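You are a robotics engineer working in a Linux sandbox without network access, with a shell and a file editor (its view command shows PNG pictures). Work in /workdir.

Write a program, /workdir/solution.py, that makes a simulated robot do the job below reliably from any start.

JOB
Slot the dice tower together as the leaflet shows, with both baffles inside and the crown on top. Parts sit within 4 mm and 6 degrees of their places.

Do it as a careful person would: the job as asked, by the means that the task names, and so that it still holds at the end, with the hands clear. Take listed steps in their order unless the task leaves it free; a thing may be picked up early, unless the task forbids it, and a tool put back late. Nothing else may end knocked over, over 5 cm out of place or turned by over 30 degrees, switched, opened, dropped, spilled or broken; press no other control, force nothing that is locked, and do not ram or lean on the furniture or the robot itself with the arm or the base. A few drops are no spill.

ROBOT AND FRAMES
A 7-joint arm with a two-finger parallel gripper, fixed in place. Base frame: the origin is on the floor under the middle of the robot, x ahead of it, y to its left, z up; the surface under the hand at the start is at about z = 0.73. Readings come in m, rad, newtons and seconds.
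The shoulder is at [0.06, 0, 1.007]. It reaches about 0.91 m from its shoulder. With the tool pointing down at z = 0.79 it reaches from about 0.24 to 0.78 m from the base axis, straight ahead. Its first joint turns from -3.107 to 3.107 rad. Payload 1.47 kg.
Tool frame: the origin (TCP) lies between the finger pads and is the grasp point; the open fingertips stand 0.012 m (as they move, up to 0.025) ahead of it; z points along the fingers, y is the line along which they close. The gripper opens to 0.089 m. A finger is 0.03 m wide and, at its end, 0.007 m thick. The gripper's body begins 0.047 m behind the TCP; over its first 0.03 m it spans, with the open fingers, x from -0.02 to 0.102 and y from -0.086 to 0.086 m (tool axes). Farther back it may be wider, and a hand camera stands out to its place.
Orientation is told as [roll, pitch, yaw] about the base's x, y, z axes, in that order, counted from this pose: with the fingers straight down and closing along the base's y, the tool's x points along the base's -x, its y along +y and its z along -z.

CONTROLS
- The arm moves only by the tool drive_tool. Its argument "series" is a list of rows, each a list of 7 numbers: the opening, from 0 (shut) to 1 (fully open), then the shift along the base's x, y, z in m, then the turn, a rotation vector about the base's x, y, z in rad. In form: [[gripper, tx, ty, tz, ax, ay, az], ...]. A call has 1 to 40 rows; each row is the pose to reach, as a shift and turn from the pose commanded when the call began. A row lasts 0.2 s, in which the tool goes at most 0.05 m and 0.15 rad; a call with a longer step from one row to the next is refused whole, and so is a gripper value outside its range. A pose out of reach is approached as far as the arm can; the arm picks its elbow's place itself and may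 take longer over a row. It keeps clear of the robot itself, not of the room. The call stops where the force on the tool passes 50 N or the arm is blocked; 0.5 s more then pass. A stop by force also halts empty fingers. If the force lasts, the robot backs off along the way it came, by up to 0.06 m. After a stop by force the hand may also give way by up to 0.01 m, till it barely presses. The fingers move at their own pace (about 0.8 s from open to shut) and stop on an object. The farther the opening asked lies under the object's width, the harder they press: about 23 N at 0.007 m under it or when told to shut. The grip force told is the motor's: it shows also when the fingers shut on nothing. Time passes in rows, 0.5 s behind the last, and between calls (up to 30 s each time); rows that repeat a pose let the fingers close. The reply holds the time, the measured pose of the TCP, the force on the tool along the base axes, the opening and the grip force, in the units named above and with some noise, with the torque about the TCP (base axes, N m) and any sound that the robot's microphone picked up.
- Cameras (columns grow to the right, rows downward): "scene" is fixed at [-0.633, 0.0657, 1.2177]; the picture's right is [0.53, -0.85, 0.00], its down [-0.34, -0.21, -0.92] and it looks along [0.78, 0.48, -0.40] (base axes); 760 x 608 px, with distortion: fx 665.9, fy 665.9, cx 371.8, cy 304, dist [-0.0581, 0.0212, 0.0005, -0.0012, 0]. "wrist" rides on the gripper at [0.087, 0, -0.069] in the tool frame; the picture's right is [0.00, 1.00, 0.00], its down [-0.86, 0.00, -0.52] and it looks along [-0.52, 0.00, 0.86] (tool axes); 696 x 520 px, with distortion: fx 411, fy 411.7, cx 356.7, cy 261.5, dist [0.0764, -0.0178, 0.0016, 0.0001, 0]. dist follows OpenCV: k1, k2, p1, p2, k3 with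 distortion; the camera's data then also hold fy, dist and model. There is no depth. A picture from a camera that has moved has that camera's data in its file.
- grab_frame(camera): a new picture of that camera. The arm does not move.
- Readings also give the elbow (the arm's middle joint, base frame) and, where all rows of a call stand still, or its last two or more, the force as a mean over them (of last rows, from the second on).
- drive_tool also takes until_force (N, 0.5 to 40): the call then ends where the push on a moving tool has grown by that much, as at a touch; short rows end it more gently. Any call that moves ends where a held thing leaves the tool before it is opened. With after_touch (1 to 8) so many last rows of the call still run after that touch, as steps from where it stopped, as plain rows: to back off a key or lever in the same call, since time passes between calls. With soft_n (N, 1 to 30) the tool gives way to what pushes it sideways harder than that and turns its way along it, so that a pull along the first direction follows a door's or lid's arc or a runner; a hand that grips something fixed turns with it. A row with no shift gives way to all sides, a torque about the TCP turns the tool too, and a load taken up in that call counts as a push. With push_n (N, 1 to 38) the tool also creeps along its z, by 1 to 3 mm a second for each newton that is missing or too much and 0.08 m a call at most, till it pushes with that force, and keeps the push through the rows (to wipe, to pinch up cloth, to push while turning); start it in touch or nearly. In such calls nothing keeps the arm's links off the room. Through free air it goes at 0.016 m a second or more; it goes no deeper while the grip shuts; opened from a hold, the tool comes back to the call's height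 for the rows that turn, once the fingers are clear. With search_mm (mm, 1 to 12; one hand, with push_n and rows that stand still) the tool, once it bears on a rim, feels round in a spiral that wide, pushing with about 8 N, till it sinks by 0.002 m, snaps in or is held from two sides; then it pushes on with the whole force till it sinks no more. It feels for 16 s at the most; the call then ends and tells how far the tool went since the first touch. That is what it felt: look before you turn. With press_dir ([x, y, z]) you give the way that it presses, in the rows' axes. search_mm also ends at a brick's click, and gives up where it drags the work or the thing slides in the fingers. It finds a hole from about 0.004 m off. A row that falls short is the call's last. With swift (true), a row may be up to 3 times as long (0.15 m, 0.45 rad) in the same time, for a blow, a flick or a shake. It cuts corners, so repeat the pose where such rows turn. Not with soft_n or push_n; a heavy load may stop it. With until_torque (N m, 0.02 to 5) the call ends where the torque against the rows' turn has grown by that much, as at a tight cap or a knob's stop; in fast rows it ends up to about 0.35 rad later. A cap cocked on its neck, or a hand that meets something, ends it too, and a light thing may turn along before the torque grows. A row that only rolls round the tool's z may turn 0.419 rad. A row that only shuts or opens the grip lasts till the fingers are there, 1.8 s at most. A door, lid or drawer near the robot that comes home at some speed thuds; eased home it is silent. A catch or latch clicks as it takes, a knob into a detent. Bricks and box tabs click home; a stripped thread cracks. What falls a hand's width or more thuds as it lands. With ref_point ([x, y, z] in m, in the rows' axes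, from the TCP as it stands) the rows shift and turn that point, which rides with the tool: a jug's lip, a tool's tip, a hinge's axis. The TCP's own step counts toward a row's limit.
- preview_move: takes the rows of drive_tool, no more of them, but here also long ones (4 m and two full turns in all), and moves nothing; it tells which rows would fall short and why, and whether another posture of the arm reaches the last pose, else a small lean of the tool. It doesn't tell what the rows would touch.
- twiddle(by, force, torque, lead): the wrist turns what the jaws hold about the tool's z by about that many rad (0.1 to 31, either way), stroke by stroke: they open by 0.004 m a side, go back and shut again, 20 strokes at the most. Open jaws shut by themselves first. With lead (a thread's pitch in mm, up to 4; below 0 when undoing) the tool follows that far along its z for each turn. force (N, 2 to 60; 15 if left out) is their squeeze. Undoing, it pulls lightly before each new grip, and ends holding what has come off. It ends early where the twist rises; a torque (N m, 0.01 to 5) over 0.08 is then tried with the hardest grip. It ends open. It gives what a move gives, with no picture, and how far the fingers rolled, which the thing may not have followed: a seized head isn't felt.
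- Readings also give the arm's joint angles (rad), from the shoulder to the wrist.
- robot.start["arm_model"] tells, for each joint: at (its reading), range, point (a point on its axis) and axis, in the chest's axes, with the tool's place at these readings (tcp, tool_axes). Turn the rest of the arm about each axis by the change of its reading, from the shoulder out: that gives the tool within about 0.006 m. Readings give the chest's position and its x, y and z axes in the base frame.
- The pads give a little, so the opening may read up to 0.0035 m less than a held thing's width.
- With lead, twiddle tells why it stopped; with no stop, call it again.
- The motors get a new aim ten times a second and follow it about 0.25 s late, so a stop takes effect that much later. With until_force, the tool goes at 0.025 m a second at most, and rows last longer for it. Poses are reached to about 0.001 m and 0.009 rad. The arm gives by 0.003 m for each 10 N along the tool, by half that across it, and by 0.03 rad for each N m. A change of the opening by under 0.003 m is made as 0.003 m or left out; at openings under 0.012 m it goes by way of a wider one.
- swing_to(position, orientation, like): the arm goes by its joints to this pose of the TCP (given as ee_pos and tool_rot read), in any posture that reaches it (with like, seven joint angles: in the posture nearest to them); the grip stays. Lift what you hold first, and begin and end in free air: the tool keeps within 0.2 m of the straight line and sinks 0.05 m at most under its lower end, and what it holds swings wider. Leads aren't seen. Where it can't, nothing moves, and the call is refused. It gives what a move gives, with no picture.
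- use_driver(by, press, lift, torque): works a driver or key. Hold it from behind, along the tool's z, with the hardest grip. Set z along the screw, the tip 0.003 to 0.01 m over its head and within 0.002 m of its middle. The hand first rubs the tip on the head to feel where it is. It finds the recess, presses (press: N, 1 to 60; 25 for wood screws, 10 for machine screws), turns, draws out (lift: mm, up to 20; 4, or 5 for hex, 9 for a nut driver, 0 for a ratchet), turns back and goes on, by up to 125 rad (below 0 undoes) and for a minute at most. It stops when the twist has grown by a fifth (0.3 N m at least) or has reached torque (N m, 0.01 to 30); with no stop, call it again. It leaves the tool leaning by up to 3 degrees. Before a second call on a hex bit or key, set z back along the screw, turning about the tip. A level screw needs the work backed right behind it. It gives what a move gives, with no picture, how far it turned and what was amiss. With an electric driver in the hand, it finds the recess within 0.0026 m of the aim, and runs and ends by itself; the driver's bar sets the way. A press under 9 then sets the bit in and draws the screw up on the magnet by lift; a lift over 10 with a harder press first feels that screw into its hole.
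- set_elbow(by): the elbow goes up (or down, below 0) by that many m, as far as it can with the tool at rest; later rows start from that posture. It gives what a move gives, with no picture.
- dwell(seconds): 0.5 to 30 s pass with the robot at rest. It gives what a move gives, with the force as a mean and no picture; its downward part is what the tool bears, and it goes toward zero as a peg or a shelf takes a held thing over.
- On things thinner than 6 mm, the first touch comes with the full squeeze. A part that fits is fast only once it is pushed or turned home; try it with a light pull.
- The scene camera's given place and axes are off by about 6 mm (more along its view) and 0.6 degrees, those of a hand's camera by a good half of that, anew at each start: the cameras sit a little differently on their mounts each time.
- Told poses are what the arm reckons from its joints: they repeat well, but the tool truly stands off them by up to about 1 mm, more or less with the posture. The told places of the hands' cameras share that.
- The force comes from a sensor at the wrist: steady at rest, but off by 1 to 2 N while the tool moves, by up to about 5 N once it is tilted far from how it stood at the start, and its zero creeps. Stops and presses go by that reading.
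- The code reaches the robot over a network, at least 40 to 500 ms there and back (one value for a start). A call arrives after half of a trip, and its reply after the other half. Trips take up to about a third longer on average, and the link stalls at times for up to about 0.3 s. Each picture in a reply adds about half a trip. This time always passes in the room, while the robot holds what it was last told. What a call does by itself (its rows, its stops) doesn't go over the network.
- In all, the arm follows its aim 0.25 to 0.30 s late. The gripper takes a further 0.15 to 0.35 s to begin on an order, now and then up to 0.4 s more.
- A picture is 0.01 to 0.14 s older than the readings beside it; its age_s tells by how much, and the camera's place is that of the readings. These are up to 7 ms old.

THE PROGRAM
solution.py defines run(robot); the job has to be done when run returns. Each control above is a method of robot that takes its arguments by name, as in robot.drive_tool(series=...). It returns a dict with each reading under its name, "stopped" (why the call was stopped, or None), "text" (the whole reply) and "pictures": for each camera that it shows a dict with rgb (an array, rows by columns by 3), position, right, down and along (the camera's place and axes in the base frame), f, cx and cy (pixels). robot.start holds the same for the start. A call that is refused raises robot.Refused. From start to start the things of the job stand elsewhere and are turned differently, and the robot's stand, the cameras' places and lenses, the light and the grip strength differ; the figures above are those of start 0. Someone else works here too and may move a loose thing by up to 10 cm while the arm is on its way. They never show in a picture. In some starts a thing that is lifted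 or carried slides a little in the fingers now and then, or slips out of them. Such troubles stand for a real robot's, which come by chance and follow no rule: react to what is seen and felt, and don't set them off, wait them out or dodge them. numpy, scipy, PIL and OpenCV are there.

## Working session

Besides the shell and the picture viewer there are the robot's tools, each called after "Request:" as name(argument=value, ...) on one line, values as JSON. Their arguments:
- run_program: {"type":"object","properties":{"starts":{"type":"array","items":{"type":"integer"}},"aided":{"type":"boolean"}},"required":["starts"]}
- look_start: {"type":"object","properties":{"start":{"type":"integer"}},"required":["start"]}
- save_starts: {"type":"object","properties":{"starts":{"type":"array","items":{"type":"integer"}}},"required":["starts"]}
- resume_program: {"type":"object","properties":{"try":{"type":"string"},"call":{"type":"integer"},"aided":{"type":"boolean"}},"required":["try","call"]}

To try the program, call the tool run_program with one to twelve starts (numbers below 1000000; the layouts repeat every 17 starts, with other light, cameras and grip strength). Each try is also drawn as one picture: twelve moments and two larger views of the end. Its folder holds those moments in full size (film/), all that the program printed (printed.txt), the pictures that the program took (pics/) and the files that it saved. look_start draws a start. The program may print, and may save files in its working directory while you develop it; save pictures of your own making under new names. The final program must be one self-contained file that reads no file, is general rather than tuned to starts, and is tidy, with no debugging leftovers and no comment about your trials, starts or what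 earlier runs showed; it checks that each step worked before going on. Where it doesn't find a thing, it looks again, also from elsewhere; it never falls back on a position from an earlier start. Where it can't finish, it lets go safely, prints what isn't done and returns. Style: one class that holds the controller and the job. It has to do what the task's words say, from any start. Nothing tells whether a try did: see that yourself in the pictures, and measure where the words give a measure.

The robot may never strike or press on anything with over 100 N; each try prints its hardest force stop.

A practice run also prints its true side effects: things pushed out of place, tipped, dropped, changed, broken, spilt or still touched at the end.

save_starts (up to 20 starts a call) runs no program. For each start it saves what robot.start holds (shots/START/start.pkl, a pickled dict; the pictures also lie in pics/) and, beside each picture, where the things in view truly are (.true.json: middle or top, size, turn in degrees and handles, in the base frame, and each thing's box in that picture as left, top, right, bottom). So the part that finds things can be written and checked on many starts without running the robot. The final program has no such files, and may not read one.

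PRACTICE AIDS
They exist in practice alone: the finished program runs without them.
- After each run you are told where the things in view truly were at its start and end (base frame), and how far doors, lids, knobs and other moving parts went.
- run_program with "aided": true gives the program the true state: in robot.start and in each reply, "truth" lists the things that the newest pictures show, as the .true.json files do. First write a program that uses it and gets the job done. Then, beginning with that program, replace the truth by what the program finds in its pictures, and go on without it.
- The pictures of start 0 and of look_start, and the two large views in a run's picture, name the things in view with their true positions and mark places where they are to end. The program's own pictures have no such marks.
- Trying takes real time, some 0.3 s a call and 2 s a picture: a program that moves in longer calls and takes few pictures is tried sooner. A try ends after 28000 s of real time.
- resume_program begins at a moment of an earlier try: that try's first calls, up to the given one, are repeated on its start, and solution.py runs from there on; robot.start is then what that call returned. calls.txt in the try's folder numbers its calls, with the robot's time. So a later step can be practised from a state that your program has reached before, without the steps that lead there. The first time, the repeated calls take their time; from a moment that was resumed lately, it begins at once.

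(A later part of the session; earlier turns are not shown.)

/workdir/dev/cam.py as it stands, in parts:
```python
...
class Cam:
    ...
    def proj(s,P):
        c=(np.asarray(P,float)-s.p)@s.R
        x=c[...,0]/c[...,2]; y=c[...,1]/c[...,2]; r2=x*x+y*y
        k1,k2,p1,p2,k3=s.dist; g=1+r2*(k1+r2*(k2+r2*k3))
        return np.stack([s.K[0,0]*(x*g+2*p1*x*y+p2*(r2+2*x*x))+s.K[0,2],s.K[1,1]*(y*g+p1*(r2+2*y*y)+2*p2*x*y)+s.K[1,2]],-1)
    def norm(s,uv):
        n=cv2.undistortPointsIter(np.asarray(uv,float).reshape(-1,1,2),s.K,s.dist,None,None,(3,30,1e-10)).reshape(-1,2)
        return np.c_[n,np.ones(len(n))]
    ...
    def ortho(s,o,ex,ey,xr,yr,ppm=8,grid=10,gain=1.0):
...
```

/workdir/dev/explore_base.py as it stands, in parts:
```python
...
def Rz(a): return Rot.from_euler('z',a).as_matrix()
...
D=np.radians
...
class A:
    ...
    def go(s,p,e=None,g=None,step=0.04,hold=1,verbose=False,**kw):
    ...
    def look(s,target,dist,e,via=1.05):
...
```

```bash
cd /workdir; cat > dev/o1.py <<'EOF'
import sys; sys.path.insert(0,'dev')
from cam import *
d=np.load('runs/003_start7/delta.npy')
C=lambda n:Cam(f'runs/003_start7/pics/{n:03d}_wrist.png',d)
a=np.radians(-0.45); ex=np.array([np.cos(a),np.sin(a),0]); ey=np.array([-ex[1],ex[0],0]); ez=np.array([0,0,1.])
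o=np.array([0.076,0.615,0.739])
ims=[C(n).ortho(o+ez*0.026,ex,ey,(-120,20),(-65,65),ppm=7,gain=1.5) for n in (33,17,28,48)]
Image.fromarray(np.vstack([np.hstack(ims[:2]),np.hstack(ims[2:])])).save('pics/a.png')
o=np.array([0.292,0.638,0.739])-ey*0.003
ims=[C(n).ortho(o,ex,ez,(-55,55),(0,220),ppm=7.5,gain=1.2) for n in (69,74)]
Image.fromarray(np.hstack(ims)).save('pics/b.png')
EOF
python3 dev/o1.py
```

```text
(no output)
```

View /workdir/pics/a.png

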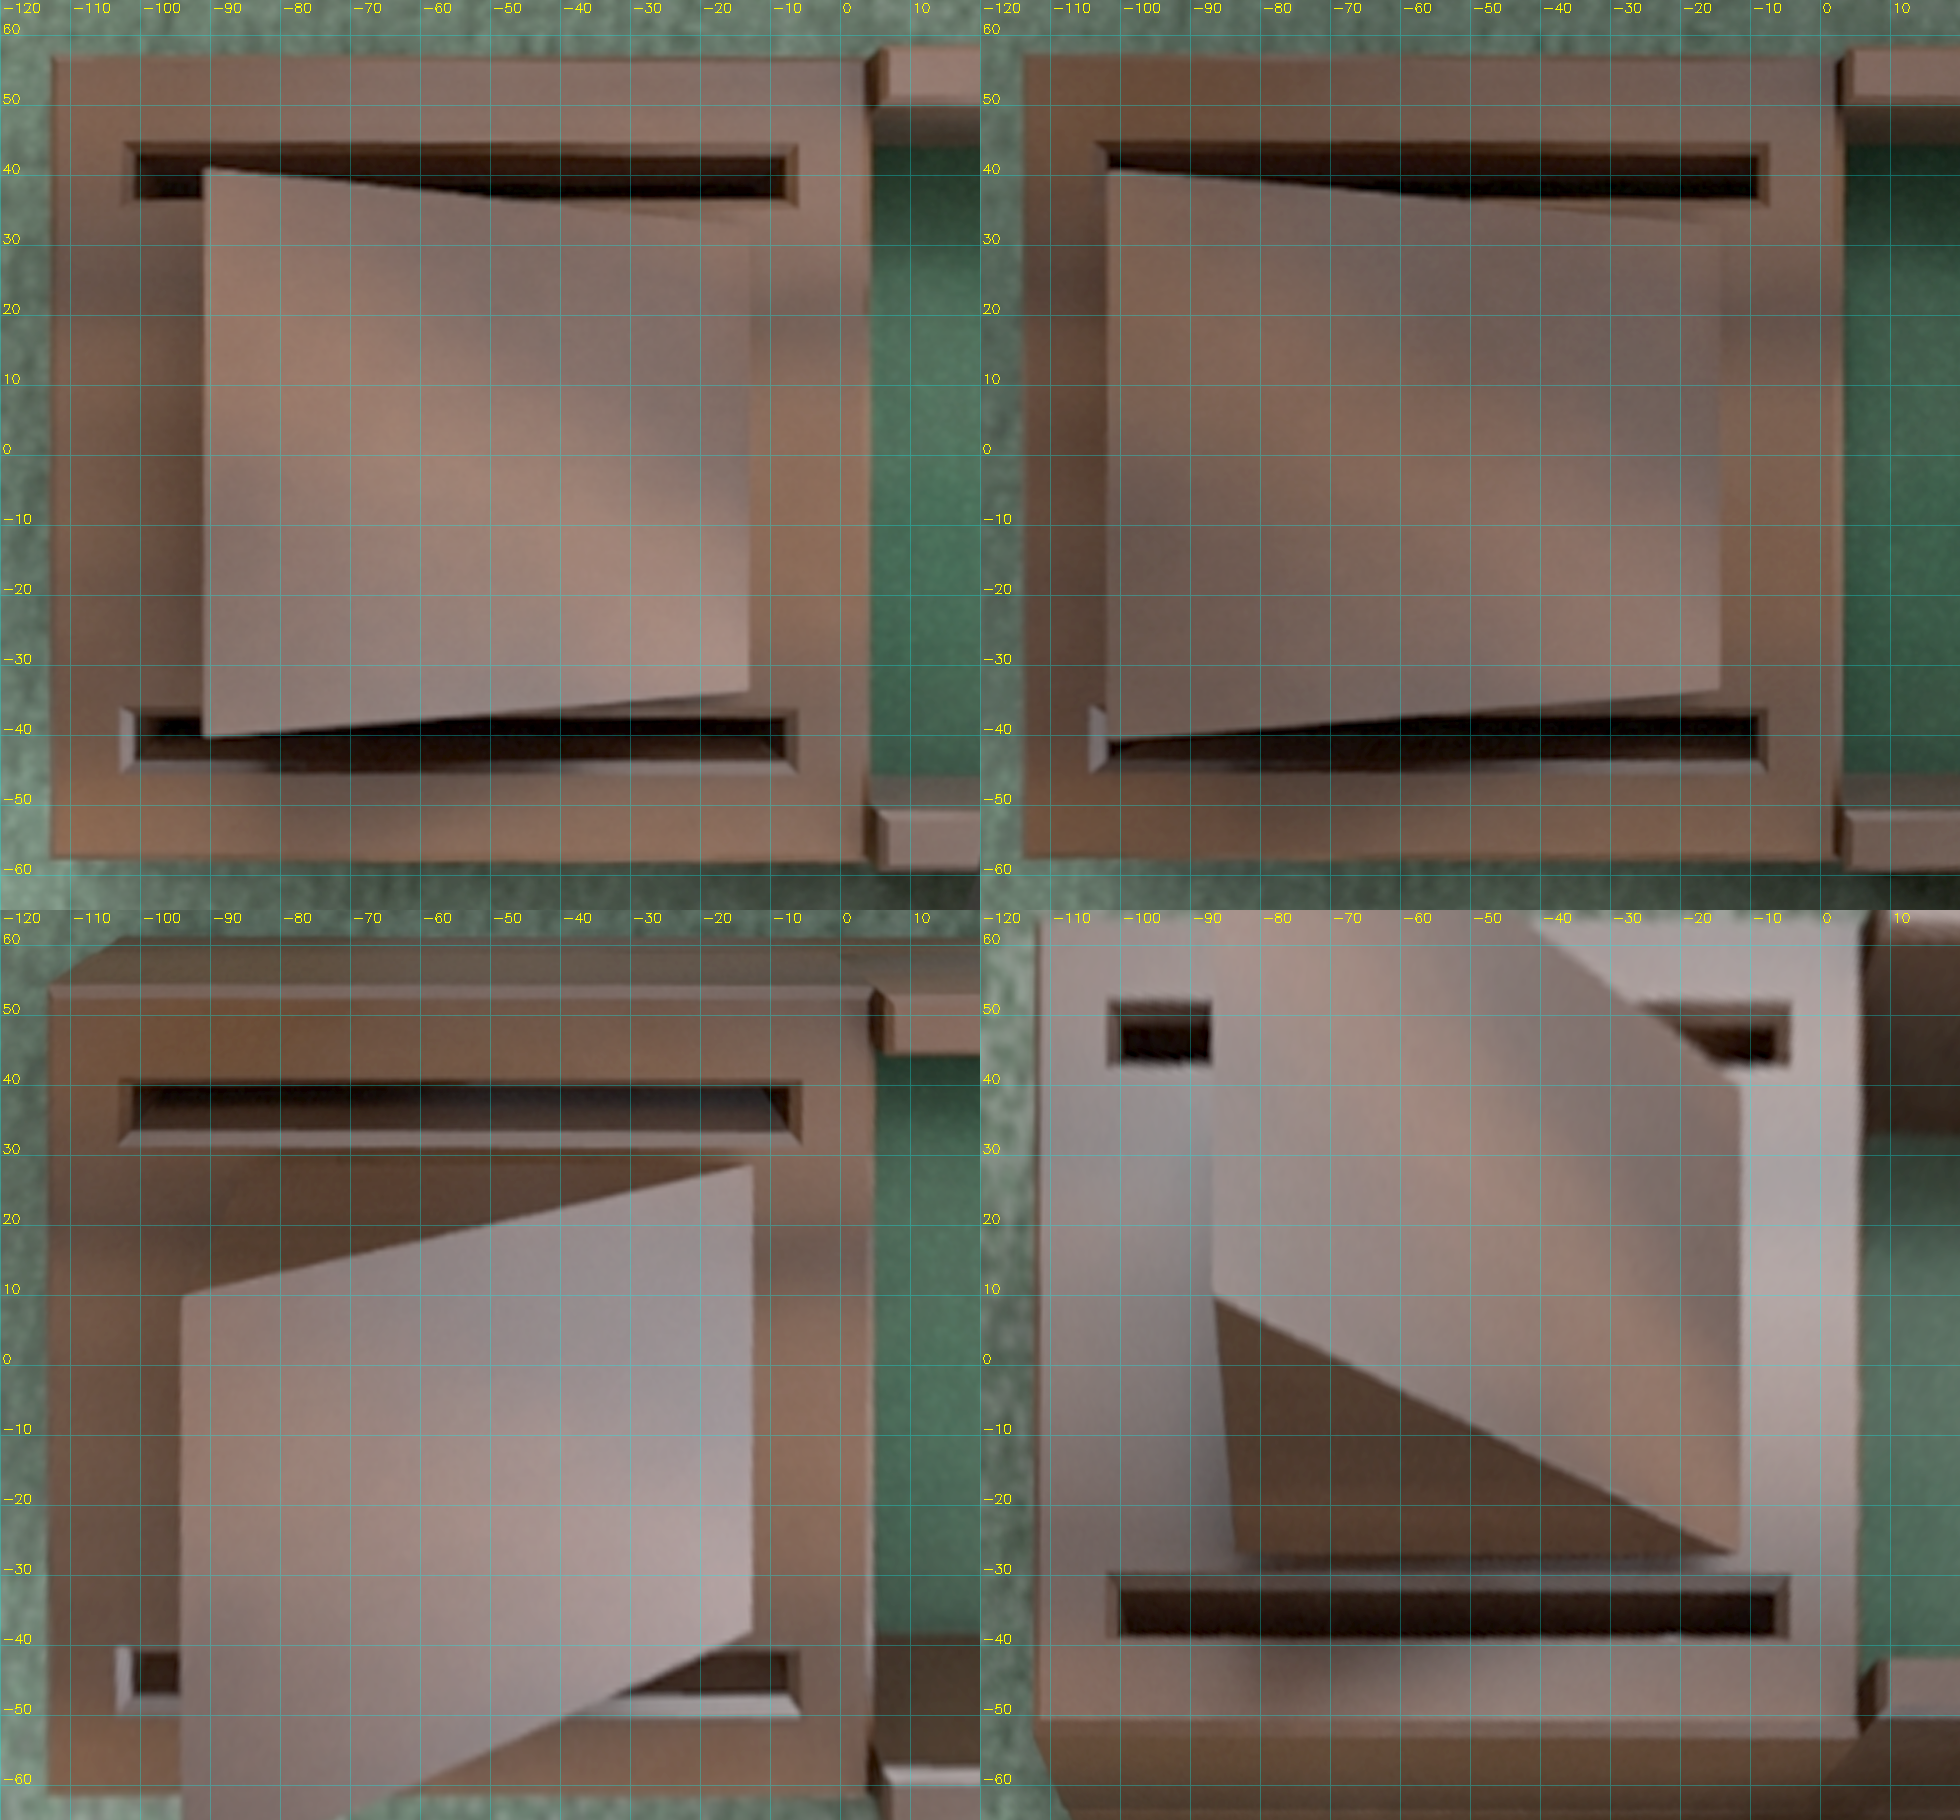

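View /workdir/pics/b.png

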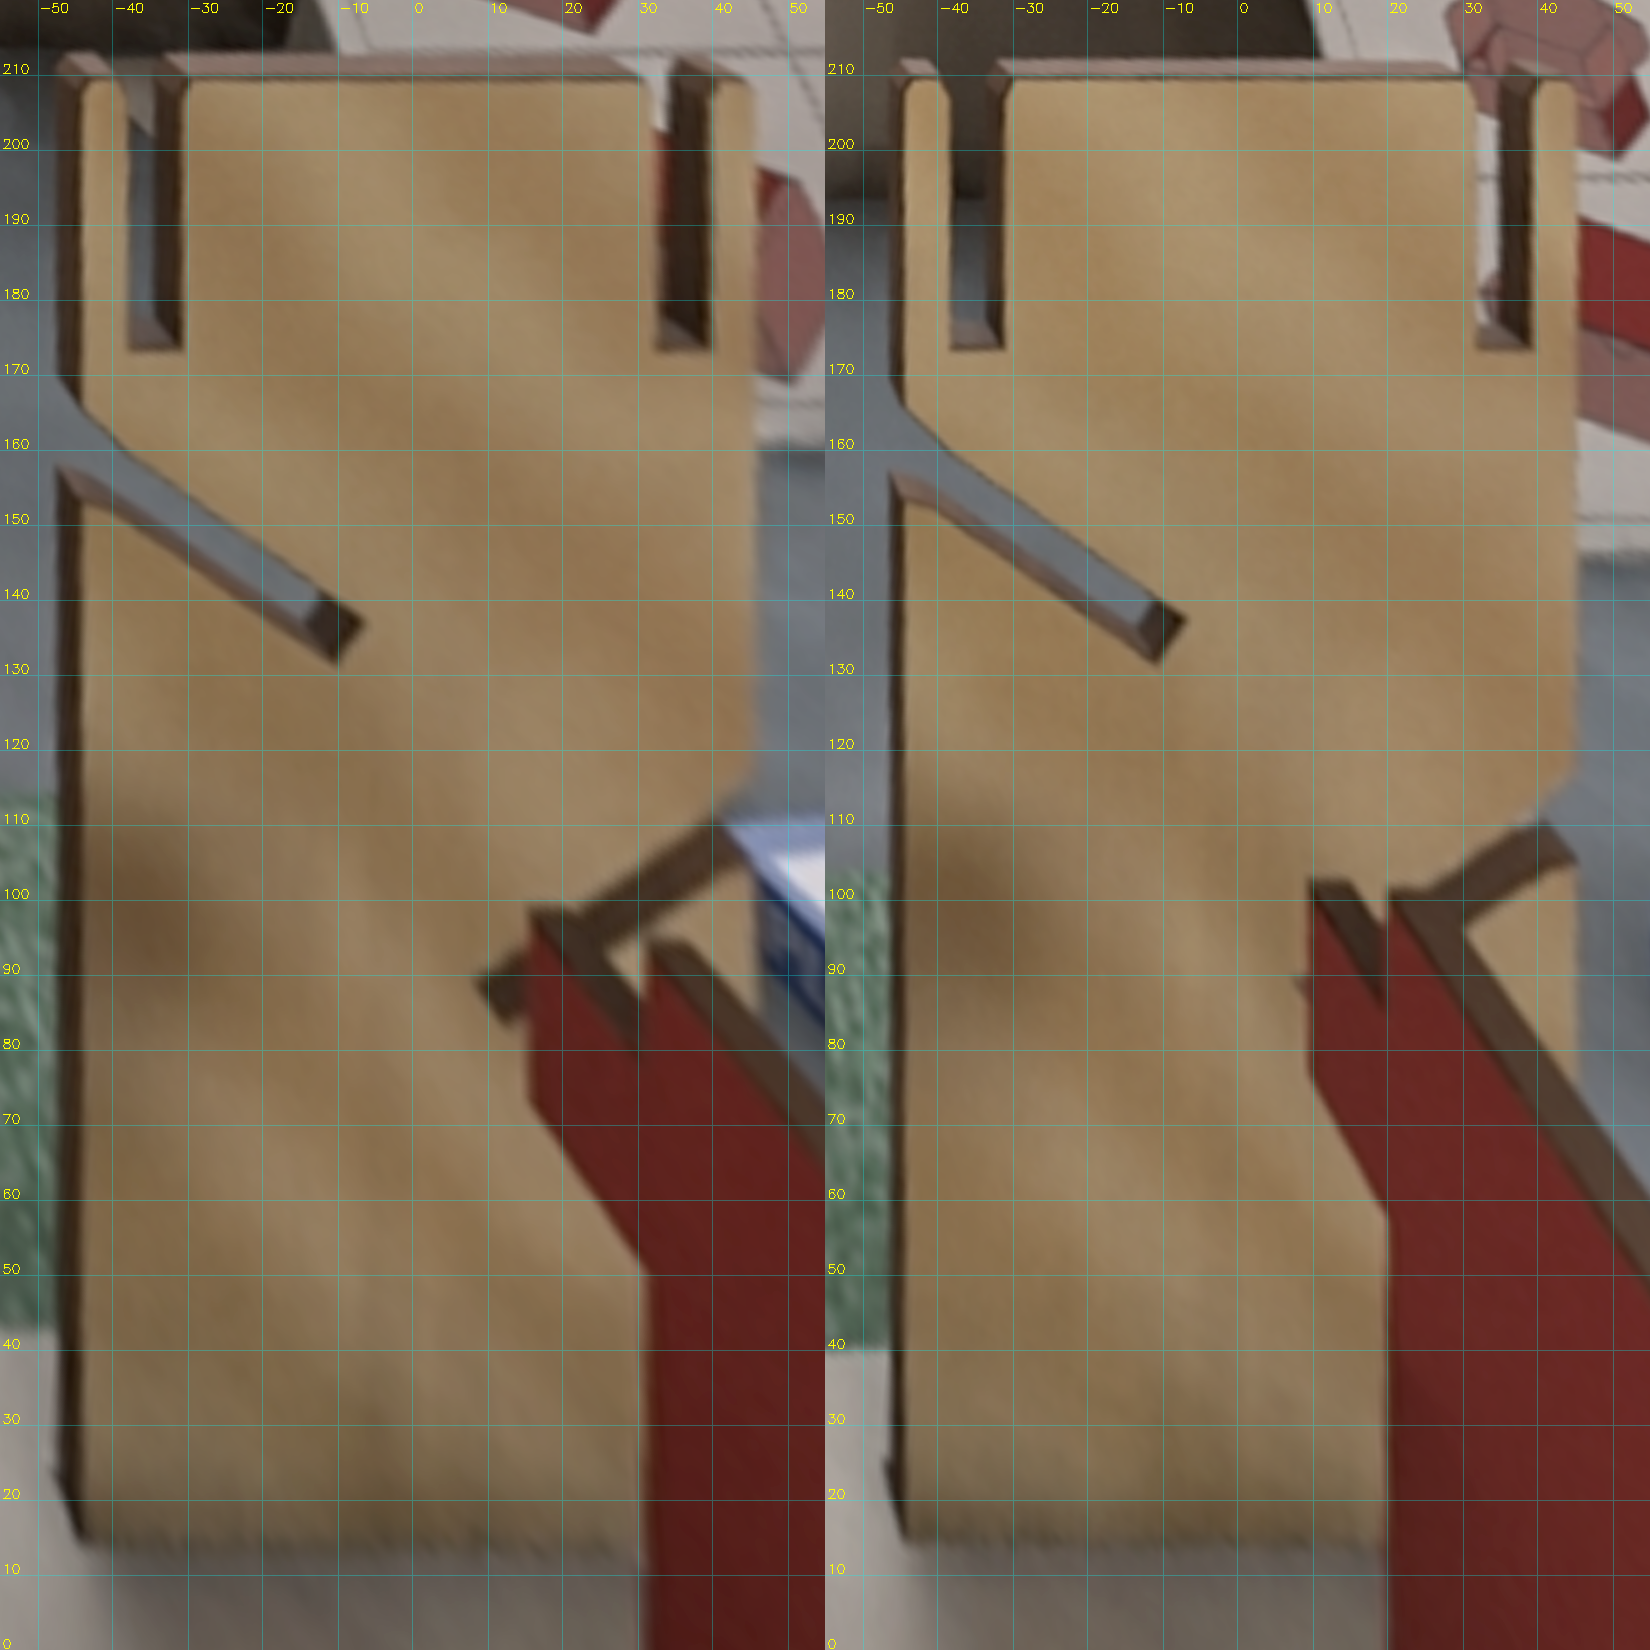

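```bash
cd /workdir; cat > dev/shape.py <<'EOF'
import sys; sys.path.insert(0,'dev')
from cam import *
from scipy.optimize import least_squares
from scipy.spatial import ConvexHull
from scipy.ndimage import map_coordinates, gaussian_filter
def planes(V):
    e=ConvexHull(V).equations
    return np.unique(np.round(e,6),axis=0)
def box(x0,x1,y0,y1,z0,z1): return np.array([[x,y,z] for x in(x0,x1) for y in(y0,y1) for z in(z0,z1)],float)
def hidden(P,c,solids):
    out=np.zeros(len(P),bool); d=c-P
    for E in solids:
        a=P@E[:,:3].T+E[:,3]+0.05; b=d@E[:,:3].T
        with np.errstate(all='ignore'): t=-a/b
        t0=np.where(b<0,t,0).max(1).clip(0); t1=np.where(b>0,t,1).min(1)
        out|=t0<t1
    return out
def loop(P): return [(P[i],P[(i+1)%len(P)]) for i in range(len(P))]
def rect(x0,x1,y0,y1,z): return loop([(x0,y0,z),(x1,y0,z),(x1,y1,z),(x0,y1,z)])
FING=np.zeros((520,696),np.uint8)
cv2.fillPoly(FING,[np.array([[135,322],[178,322],[203,410],[150,520],[0,520],[0,480]]),np.array([[530,322],[575,322],[696,470],[696,520],[560,520],[506,410]])],1)
def fit(model,p0,fixed,cams,ranges=(4,3,2,1.5),out=None,minG=2.5):
    names=[k for k in p0 if k not in fixed]; x=np.array([p0[k] for k in names]+[0]*3*len(cams),float); n=len(names)
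    def world(x):
        p=dict(p0); p.update(zip(names,x[:n])); E,S=model(p); E=np.array(E,float)
        R=Rot.from_euler('xyz',[p.get('rx',0),p.get('ry',0),p['yaw']],degrees=True).as_matrix(); t=np.array([p['X'],p['Y'],p['Z']])
        return E,S,R,t
    G=[np.stack([gaussian_filter(np.sqrt(c.rgb[...,k].astype(float))*16,0.6) for k in range(3)]) for c in cams]
    for rg in ranges:
        E,S,R,t=world(x); S=[planes(s) for s in S]; obs=[]
        for ci,c in enumerate(cams):
            L=np.linalg.norm(E[:,1]-E[:,0],axis=1); ei=[];fr=[]
            for i,l in enumerate(L):
                k=int(l/2.0); 
                if k: ei+=[i]*k; fr+=list((1.0+(np.arange(k)+.5)/k*(l-2.0))/l) if l>2.5 else [.5]*k
            ei=np.array(ei);fr=np.array(fr)[:,None]
            P=E[ei,0]*(1-fr)+E[ei,1]*fr; off=x[n+3*ci:n+3*ci+3]
            vis=~hidden(P,(c.p*1e3-t)@R,S)
            uv=c.proj((P@R.T+t+off)*1e-3); uv2=c.proj(((P+(E[ei,1]-E[ei,0])*1e-3)@R.T+t+off)*1e-3)
            tg=uv2-uv; tg/=np.linalg.norm(tg,axis=1)[:,None]; nr=np.c_[-tg[:,1],tg[:,0]]
            vis&=(uv>6).all(1)&(uv[:,0]<c.rgb.shape[1]-6)&(uv[:,1]<c.rgb.shape[0]-6)&(((P@R.T+t)*1e-3-c.p)@c.R[:,2]>0.03)
            if 'wrist' in c.name: vis[vis]&=FING[uv[vis,1].astype(int),uv[vis,0].astype(int)]==0
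            ei,fr,uv,nr,tg=ei[vis],fr[vis],uv[vis],nr[vis],tg[vis]
            s=np.arange(-rg-.75,rg+.76,.25); prof=0
            for a in(-1.5,0,1.5):
                q=uv[:,None]+s[None,:,None]*nr[:,None]+a*tg[:,None]
                prof=prof+np.stack([map_coordinates(g,[q[...,1],q[...,0]],order=1) for g in G[ci]])/3
            g=np.linalg.norm(prof[...,4:]-prof[...,:-4],axis=0); s=s[2:-2]
            k=g.argmax(1); ok=(k>0)&(k<len(s)-1)&(g.max(1)>minG); k=k.clip(1,len(s)-2); i=np.arange(len(k))
            d=s[k]+.25*.5*(g[i,k-1]-g[i,k+1])/np.minimum(g[i,k-1]-2*g[i,k]+g[i,k+1],-1e-6)
            obs.append((ei[ok],fr[ok],(uv+d[:,None]*nr)[ok],nr[ok],uv))
        def res(x):
            E,S,R,t=world(x); r=[]
            for ci,(c,(ei,fr,m,nr,_)) in enumerate(zip(cams,obs)):
                P=E[ei,0]*(1-fr)+E[ei,1]*fr
                r.append(((c.proj((P@R.T+t+x[n+3*ci:n+3*ci+3])*1e-3)-m)*nr).sum(1))
            return np.concatenate(r+[x[n:]*1.0,(x[:n]-np.array([p0[k] for k in names]))*0.02])
        x=least_squares(res,x,loss='soft_l1',f_scale=0.3).x
    r=res(x); print('n',len(r),'med',np.median(np.abs(r)))
    print({k:round(float(v),2) for k,v in zip(names,x)}); print(np.round(x[n:].reshape(-1,3),1).tolist())
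    if out:
        ims=[]
        for c,o in zip(cams,obs):
            if not len(o[4]): continue
            im=cv2.resize((255*(c.rgb/255.)**.7).astype(np.uint8),None,fx=3,fy=3,interpolation=cv2.INTER_CUBIC)
            for u in o[4]: cv2.circle(im,(int(u[0]*3+1.5),int(u[1]*3+1.5)),1,(0,255,255),-1)
            lo=(o[4].min(0)*3-30).clip(0).astype(int); hi=(o[4].max(0)*3+30).astype(int)
            im=im[lo[1]:hi[1],lo[0]:hi[0]]; sc=min(980/im.shape[1],760/im.shape[0]); im=cv2.resize(im,None,fx=sc,fy=sc,interpolation=cv2.INTER_AREA)
            W=np.zeros((760,980,3),np.uint8); W[:im.shape[0],:im.shape[1]]=im[:760,:980]; ims.append(W)
        ims=(ims+[np.zeros_like(ims[0])]*3)[:4]
        Image.fromarray(np.vstack([np.hstack(ims[:2]),np.hstack(ims[2:])])).save(out)
    p=dict(p0); p.update(zip(names,x[:n])); return p
EOF
cat > dev/s1.py <<'EOF'
import sys; sys.path.insert(0,'dev')
from shape import *
d=np.load('runs/003_start7/delta.npy')
C=lambda n:Cam(f'runs/003_start7/pics/{n:03d}_wrist.png',d)
def base(p):
    g=type('P',(),p); E=rect(-g.L,g.xb,-g.W,g.W,g.h)[:1]+rect(-g.L,g.xb,-g.W,g.W,g.h)[2:]+[((g.xb,-g.wi,g.h),(g.xb,g.wi,g.h))]
    E+=rect(-g.L,g.L,-g.W,g.W,0)
    for s in(-1,1):
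        E+=rect(g.gx-g.gl,g.gx+g.gl,s*g.gy-g.gw,s*g.gy+g.gw,g.h-g.ch)
        E+=[((g.xb,s*g.W,g.ht),(g.L,s*g.W,g.ht)),((g.xb,s*g.wi,g.ht),(g.xi,s*g.wi,g.ht)),((g.xb,s*g.wi,g.hf),(g.xi,s*g.wi,g.hf)),((g.r0,s*g.rw,g.rh),(g.r1,s*g.rw,g.h))]
        E+=[((-g.L,s*g.W,0),(-g.L,s*g.W,g.h)),((g.L,s*g.W,0),(g.L,s*g.W,g.ht))]
    E+=[((g.L,-g.W,g.ht),(g.L,g.W,g.ht)),((g.xi,-g.wi,g.ht),(g.xi,g.wi,g.ht)),((g.xi,-g.wi,g.hf),(g.xi,g.wi,g.hf)),((g.r0,-g.rw,g.rh),(g.r0,g.rw,g.rh)),((g.r1,-g.rw,g.h),(g.r1,g.rw,g.h))]
    S=[box(-g.L,g.xb,-g.W,g.W,0,g.h-g.ch),box(g.xb,g.L,-g.W,-g.wi,0,g.ht),box(g.xb,g.L,g.wi,g.W,0,g.ht),box(g.xi,g.L,-g.W,g.W,0,g.ht),box(g.xb,g.L,-g.W,g.W,0,g.hf),
       np.array([[x,s*g.rw,z] for s in(-1,1) for x,z in((g.r0,g.h),(g.r0,g.rh),(g.r1,g.h))])]
    return E,S
p=dict(X=76,Y=615,Z=739,yaw=-.45,L=112,W=56,xb=3,h=32,wi=48,gx=-54,gl=45.5,gy=39,gw=3.4,ch=2,ht=36,xi=104,hf=9,r0=-84,r1=-14,rw=32,rh=66)
p=fit(base,p,['Z'],[C(n) for n in(48,28,33,38,17,23,43,6,10,14)],out='pics/a.png',ranges=(5,4,3,2,1.5,1.5))
EOF
python3 dev/s1.py
```

```text
n 8167 med 0.23024885077678567
{'X': 76.87, 'Y': 614.71, 'yaw': -0.54, 'L': 112.39, 'W': 56.21, 'xb': 2.03, 'h': 29.91, 'wi': 48.07, 'gx': -55.24, 'gl': 45.33, 'gy': 39.21, 'gw': 3.02, 'ch': 0.09, 'ht': 34.06, 'xi': 104.21, 'hf': 12.24, 'r0': -84.38, 'r1': -14.9, 'rw': 32.44, 'rh': 65.56}
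[[0.4, 0.3, 1.1], [0.2, -0.3, 1.3], [-0.0, -0.3, 0.7], [-0.2, -0.0, 0.4], [-0.1, -0.1, 0.5], [0.1, -0.5, 0.3], [0.1, 0.1, 0.5], [0.0, 0.4, -0.5], [-0.3, 0.1, -0.1], [-0.3, 0.3, -0.1]]
```

View /workdir/pics/a.png

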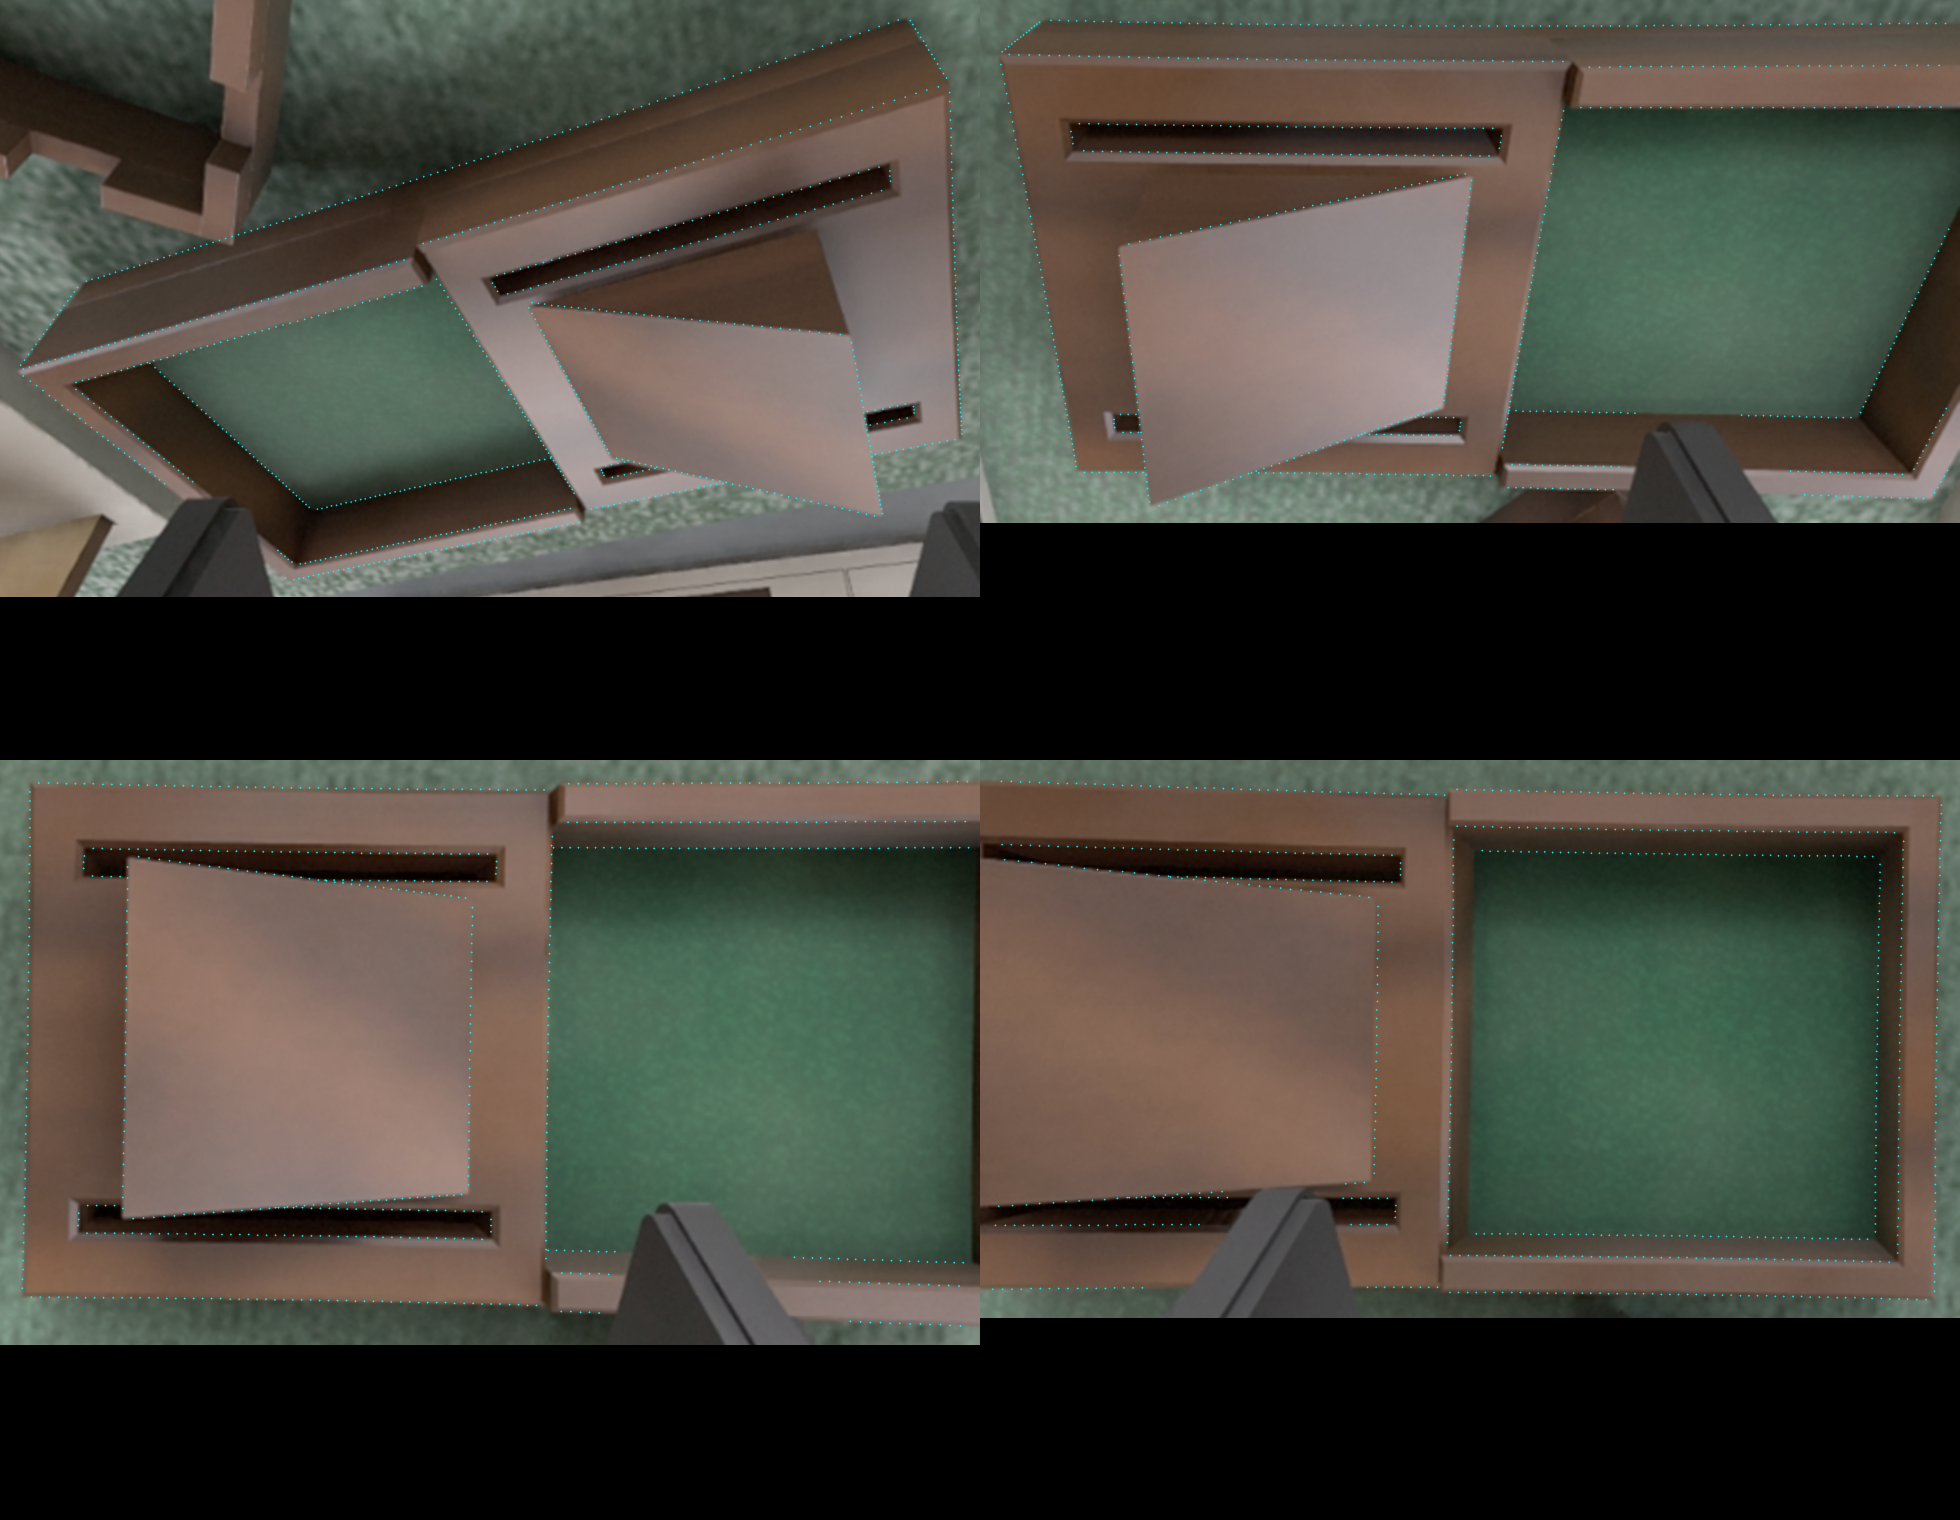

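```bash
cd /workdir; cat > dev/s2.py <<'EOF'
import sys; sys.path.insert(0,'dev')
from shape import *
d=np.load('runs/003_start7/delta.npy')
C=lambda n:Cam(f'runs/003_start7/pics/{n:03d}_wrist.png',d)
def crown(p):
    g=type('P',(),p); E=rect(-g.a,g.a,-g.b,g.b,0)+rect(-g.a0,g.a0,-g.b0,g.b0,0); S=[]
    for sw,(a,b,ai,bi,m,e) in enumerate(((g.a,g.b,g.ai,g.bi,g.mx,g.ex),(g.b,g.a,g.bi,g.ai,g.my,g.ey))):
        for s in(-1,1):
            f=lambda u,v,z:((u,s*v,z) if sw==0 else (s*v,u,z))
            S.append(np.array([f(u,v,z) for u in(-a,a) for v in(bi,b) for z in(0,g.h1)]))
            for u0,u1 in((-a,-e),(-m,m),(e,a)):
                S.append(np.array([f(u,v,z) for u in(u0,u1) for v in(bi,b) for z in(0,g.h)]))
                E+=[(f(u0,b,g.h),f(u1,b,g.h)),(f(max(u0,-ai),bi,g.h),f(min(u1,ai),bi,g.h))]
            for u0,u1 in((-e,-m),(m,e)):
                for v in(b,bi): E+=[(f(u0,v,g.h1),f(u1,v,g.h1)),(f(u0,v,g.h1),f(u0,v,g.h)),(f(u1,v,g.h1),f(u1,v,g.h))]
                for u in(u0,u1): E+=[(f(u,b,g.h),f(u,bi,g.h))]
            E+=[(f(s*a*(1 if sw else -1),b,0),f(s*a*(1 if sw else -1),b,g.h))]
    return E,S
p=dict(X=121,Y=473,Z=739,yaw=-42,a=52,b=49,ai=46,bi=43,a0=46,b0=43,mx=10.5,ex=31,my=10,ey=29.5,h=32,h1=24)
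p=fit(crown,p,['Z'],[C(n) for n in(53,58,64,48,6,10,14,28)],out='pics/a.png',ranges=(5,4,3,2,1.5,1.5))
def plate(O):
    E=[]
    for y in(-3,3): E+=loop([(x,y,z) for x,z in O])
    E+=[((x,-3,z),(x,3,z)) for x,z in O]
    return E
def panel(p):
    g=type('P',(),p)
    H=[(g.w,g.z0),(g.w,g.e0),(g.we,g.e0),(g.we,g.e1),(g.w2,g.e1),(g.w2,g.h)]
    E=plate(H+[(-x,z) for x,z in H[::-1]])
    return E,[box(-g.w,g.w,-3,3,0,g.h),box(-g.we,g.we,-3,3,g.e0,g.e1),box(-100,100,-50,50,0,g.z0-.1)]
p=dict(X=291,Y=568,Z=739,yaw=89.5,w=35,w2=35,we=49,e0=99,e1=123,h=135,z0=16)
p=fit(panel,p,['Z'],[C(n) for n in(79,69,74,10,6,14,0)],out='pics/b.png',ranges=(5,4,3,2,1.5,1.5))
p=dict(X=-139,Y=572,Z=739,yaw=89.5,w=35,w2=35,we=49,e0=151,e1=175,h=187,z0=16)
p=fit(panel,p,['Z'],[C(n) for n in(10,6,14)],ranges=(5,4,3,2,1.5,1.5))
EOF
python3 dev/s2.py
```

```text
n 4298 med 0.2154799075326888
{'X': 121.58, 'Y': 473.08, 'yaw': -42.34, 'a': 52.08, 'b': 49.08, 'ai': 45.76, 'bi': 42.98, 'a0': 47.16, 'b0': 43.09, 'mx': 9.63, 'ex': 26.43, 'my': 9.86, 'ey': 29.19, 'h': 30.26, 'h1': 20.22}
[[0.3, 0.4, 1.4], [-0.3, 0.3, 1.3], [-0.0, -0.0, 1.2], [0.5, 0.3, 1.5], [-0.0, 0.1, -0.0], [-0.3, -0.3, 0.1], [-0.3, -0.3, -0.1], [0.4, -1.2, 1.3]]
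n 1842 med 0.2565719962660934
{'X': 303.75, 'Y': 568.25, 'yaw': 89.54, 'w': 37.43, 'w2': 37.57, 'we': 51.96, 'e0': 78.95, 'e1': 102.61, 'h': 116.5, 'z0': 7.23}
[[0.0, -0.9, 11.8], [-2.0, 6.0, 6.0], [-5.4, 6.3, 8.0], [1.2, -5.7, -4.2], [8.0, -0.2, -5.8], [-4.4, -0.2, -4.9], [0.6, 10.7, -0.0]]
n 770 med 0.18806833487758567
{'X': -140.43, 'Y': 571.84, 'yaw': 89.58, 'w': 35.6, 'w2': 35.61, 'we': 49.17, 'e0': 149.09, 'e1': 172.04, 'h': 184.48, 'z0': 11.26}
[[-0.1, -0.3, -0.0], [0.6, 0.2, -0.7], [-0.2, 0.0, 1.4]]
```

View /workdir/pics/a.png

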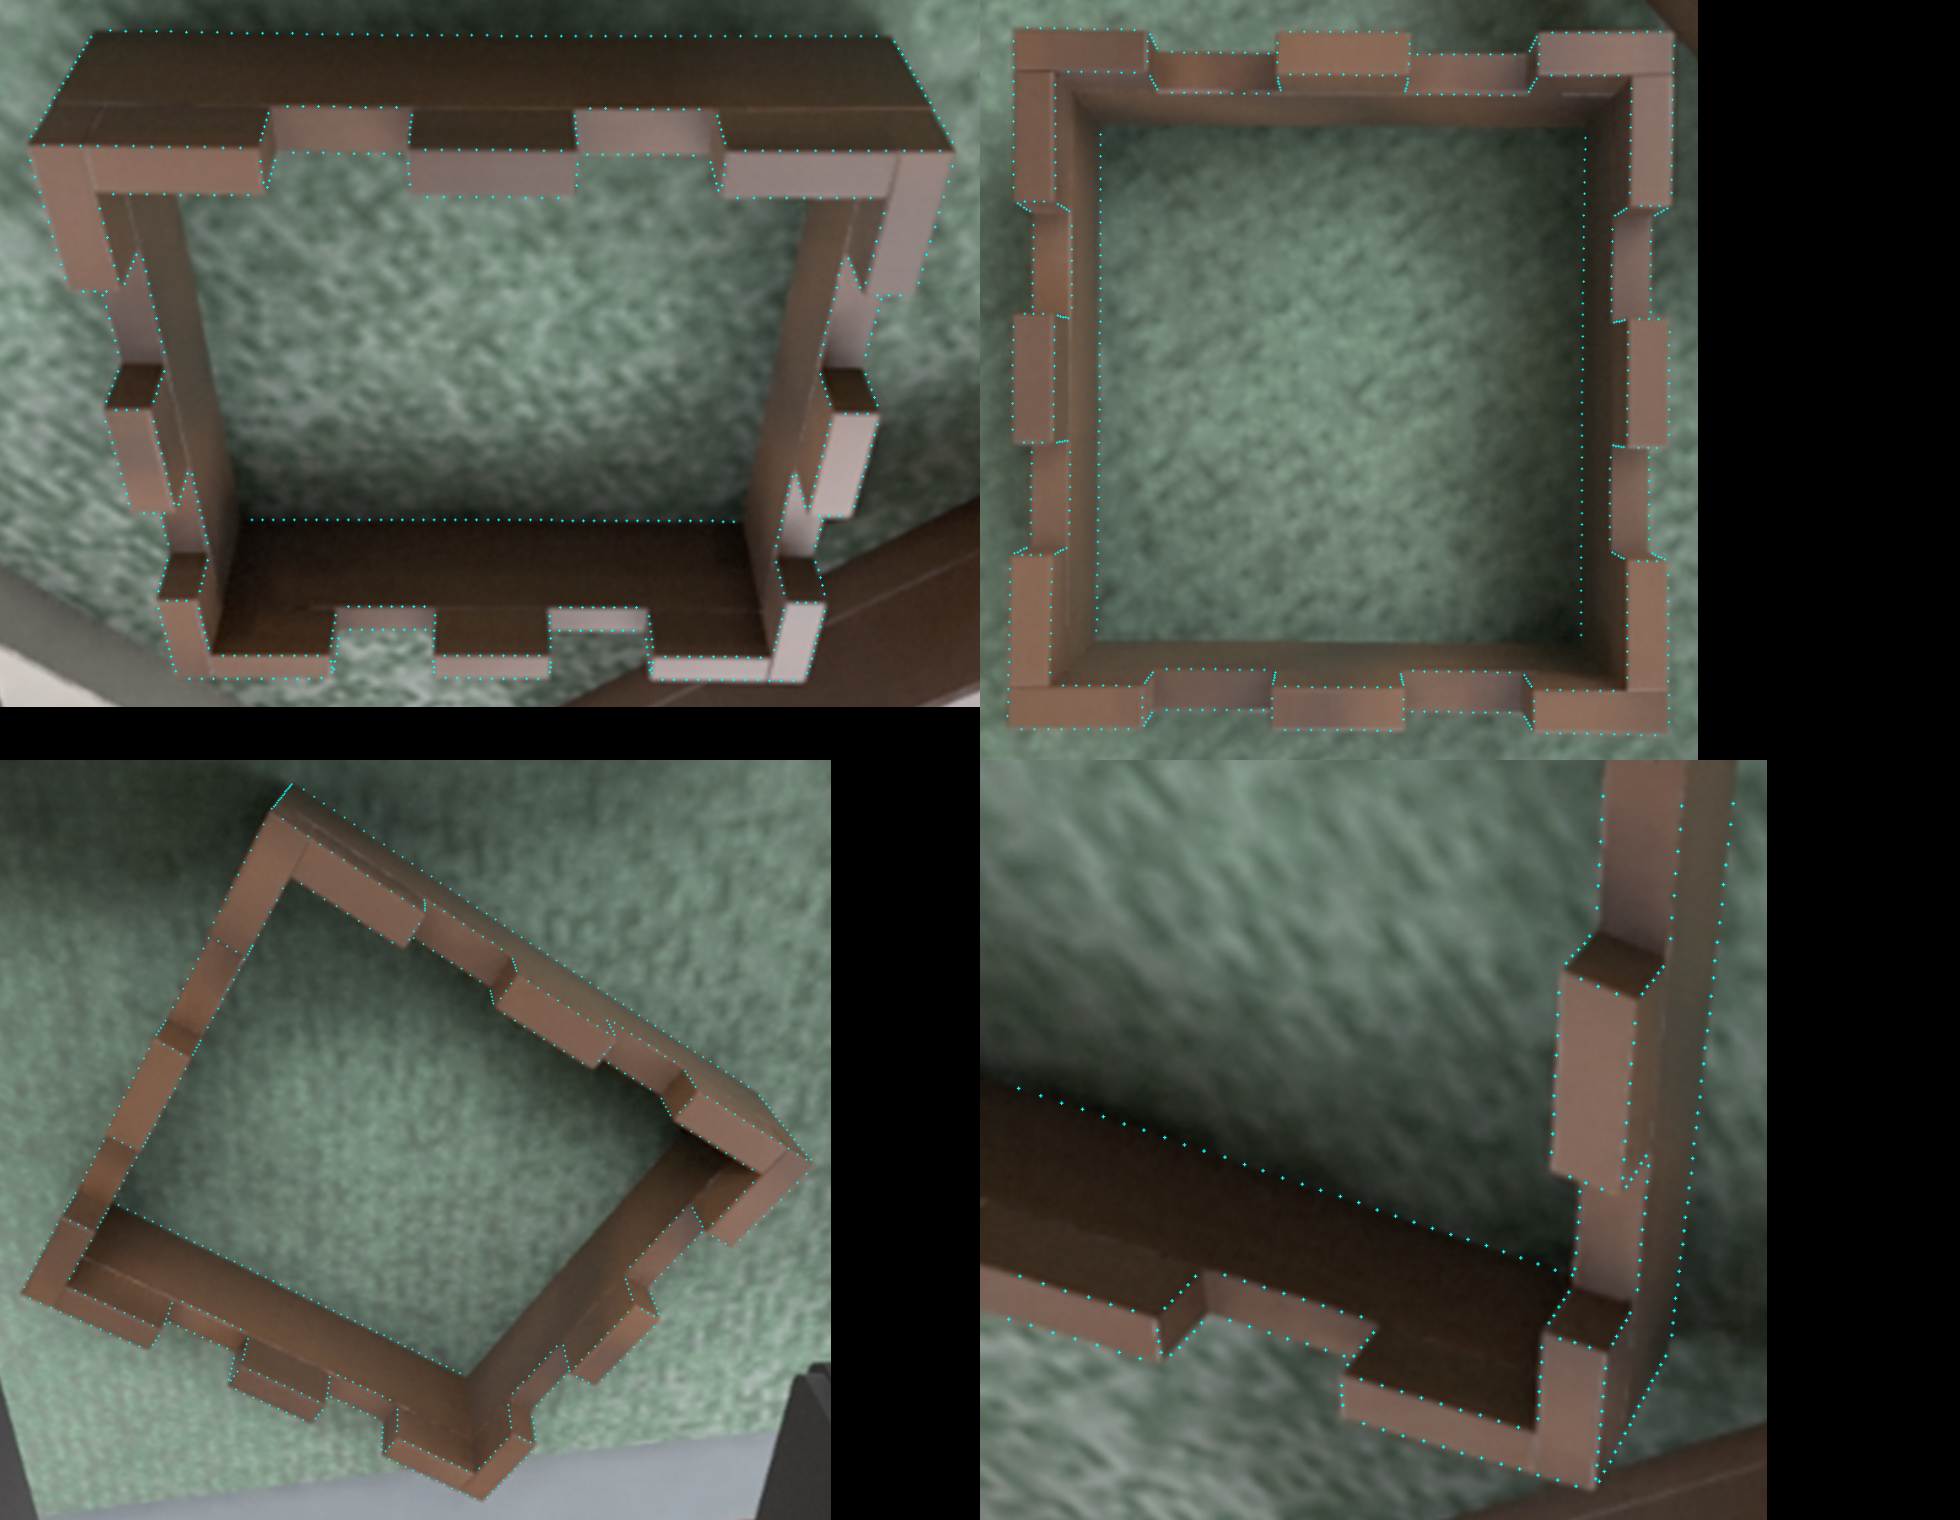

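```bash
cd /workdir; cat dev/explore_base.py > solution.py; cat >> solution.py <<'EOF'
def run(robot):
    a=A(robot)
    def shot(*c):
        for k in c: robot.grab_frame(camera=k)
    ob=np.array([0.028,0.571]); yb=D(-2.7)
    def bp(x,y,z): return np.r_[ob+Rz(yb)[:2,:2]@[x,y],z]
    a.look(bp(0,0,0.74),0.5,[0,20,0]); a.look(bp(0,0,0.74),0.5,[-90,20,0]); a.look(bp(0,0,0.74),0.5,[-180,20,0])
    a.look(bp(0,0,0.74),0.35,[-135,0,0],via=0);a.look(bp(0,0,0.74),0.35,[-45,-10,0],via=0)
    show=np.array([0.40,0.30,1.13])
    def pick(p,yaw,lift):
        a.go([*p[:2],1.05],[yaw,0,0],g=0.3)
        a.go(p+[0,0,0.05]); shot('wrist')
        a.go(p,step=0.01); shot('wrist')
        a.go(p,g=0.0,hold=5); shot('wrist')
        a.go(p+[0,0,0.03],step=0.005); shot('wrist')
        a.go([*p[:2],lift])
    def put(p,yaw,lift):
        a.go([*p[:2],lift],[yaw,0,0]); a.go(p+[0,0,0.025]); shot('wrist')
        a.go(p-[0,0,0.002],step=0.004,until_force=5,verbose=True); a.go(a.p,g=0.3,hold=3); a.go([*p[:2],1.05])
    p=bp(0.215,0.01,0.864); pick(p,yb+D(-270),1.0); a.go(show+[0,0,-0.05],[D(-225),0,0]); shot('scene','wrist'); a.go(show+[0,0,-0.05],[D(-225),0,D(-25)]); shot('scene');a.go(show+[0,0,-0.05],[D(-225),0,D(25)]); shot('scene'); put(p,yb+D(-270),1.0)
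    p=bp(0.215,-0.102,0.784); pick(p,yb+D(-270),0.95); a.go(show+[0.05,-0.05,-0.05],[D(-225),0,0]); shot('scene','wrist'); a.go(show+[0.05,-0.05,-0.05],[D(-225),0,D(-25)]); shot('scene'); a.go(show+[0.05,-0.05,-0.05],[D(-135),0,0]); shot('scene'); put(p,yb+D(-270),0.95)
    p=bp(0.215,0.08,0.939); pick(p,yb+D(-180),1.0); a.go(bp(0.1,0.1,1.05)); a.go(bp(0.05,-0.1,1.10)); a.go(show,[D(-135),0,0]); shot('scene','wrist'); a.go(show,[D(-135),0,D(25)]); shot('scene');a.go(show,[D(-135),0,D(-25)]); shot('scene')
    a.go(bp(0.05,-0.05,1.08),[yb+D(-180),0,0])
    p=bp(-0.055,0.055+0.039,0.951); a.go([*p[:2],1.05]); a.go(p+[0,0,0.025]); shot('wrist','scene')
    for k in range(3): a.go(p+[0,0,0.016-k*0.006],step=0.002,until_force=5,verbose=True)
    a.go(p-[0,0,0.006],step=0.002,until_force=5,verbose=True); shot('wrist'); a.go(a.p,g=0.3,hold=3); a.go([*p[:2],1.05]); shot('wrist','scene')
EOF
```

```text
(no output)
```

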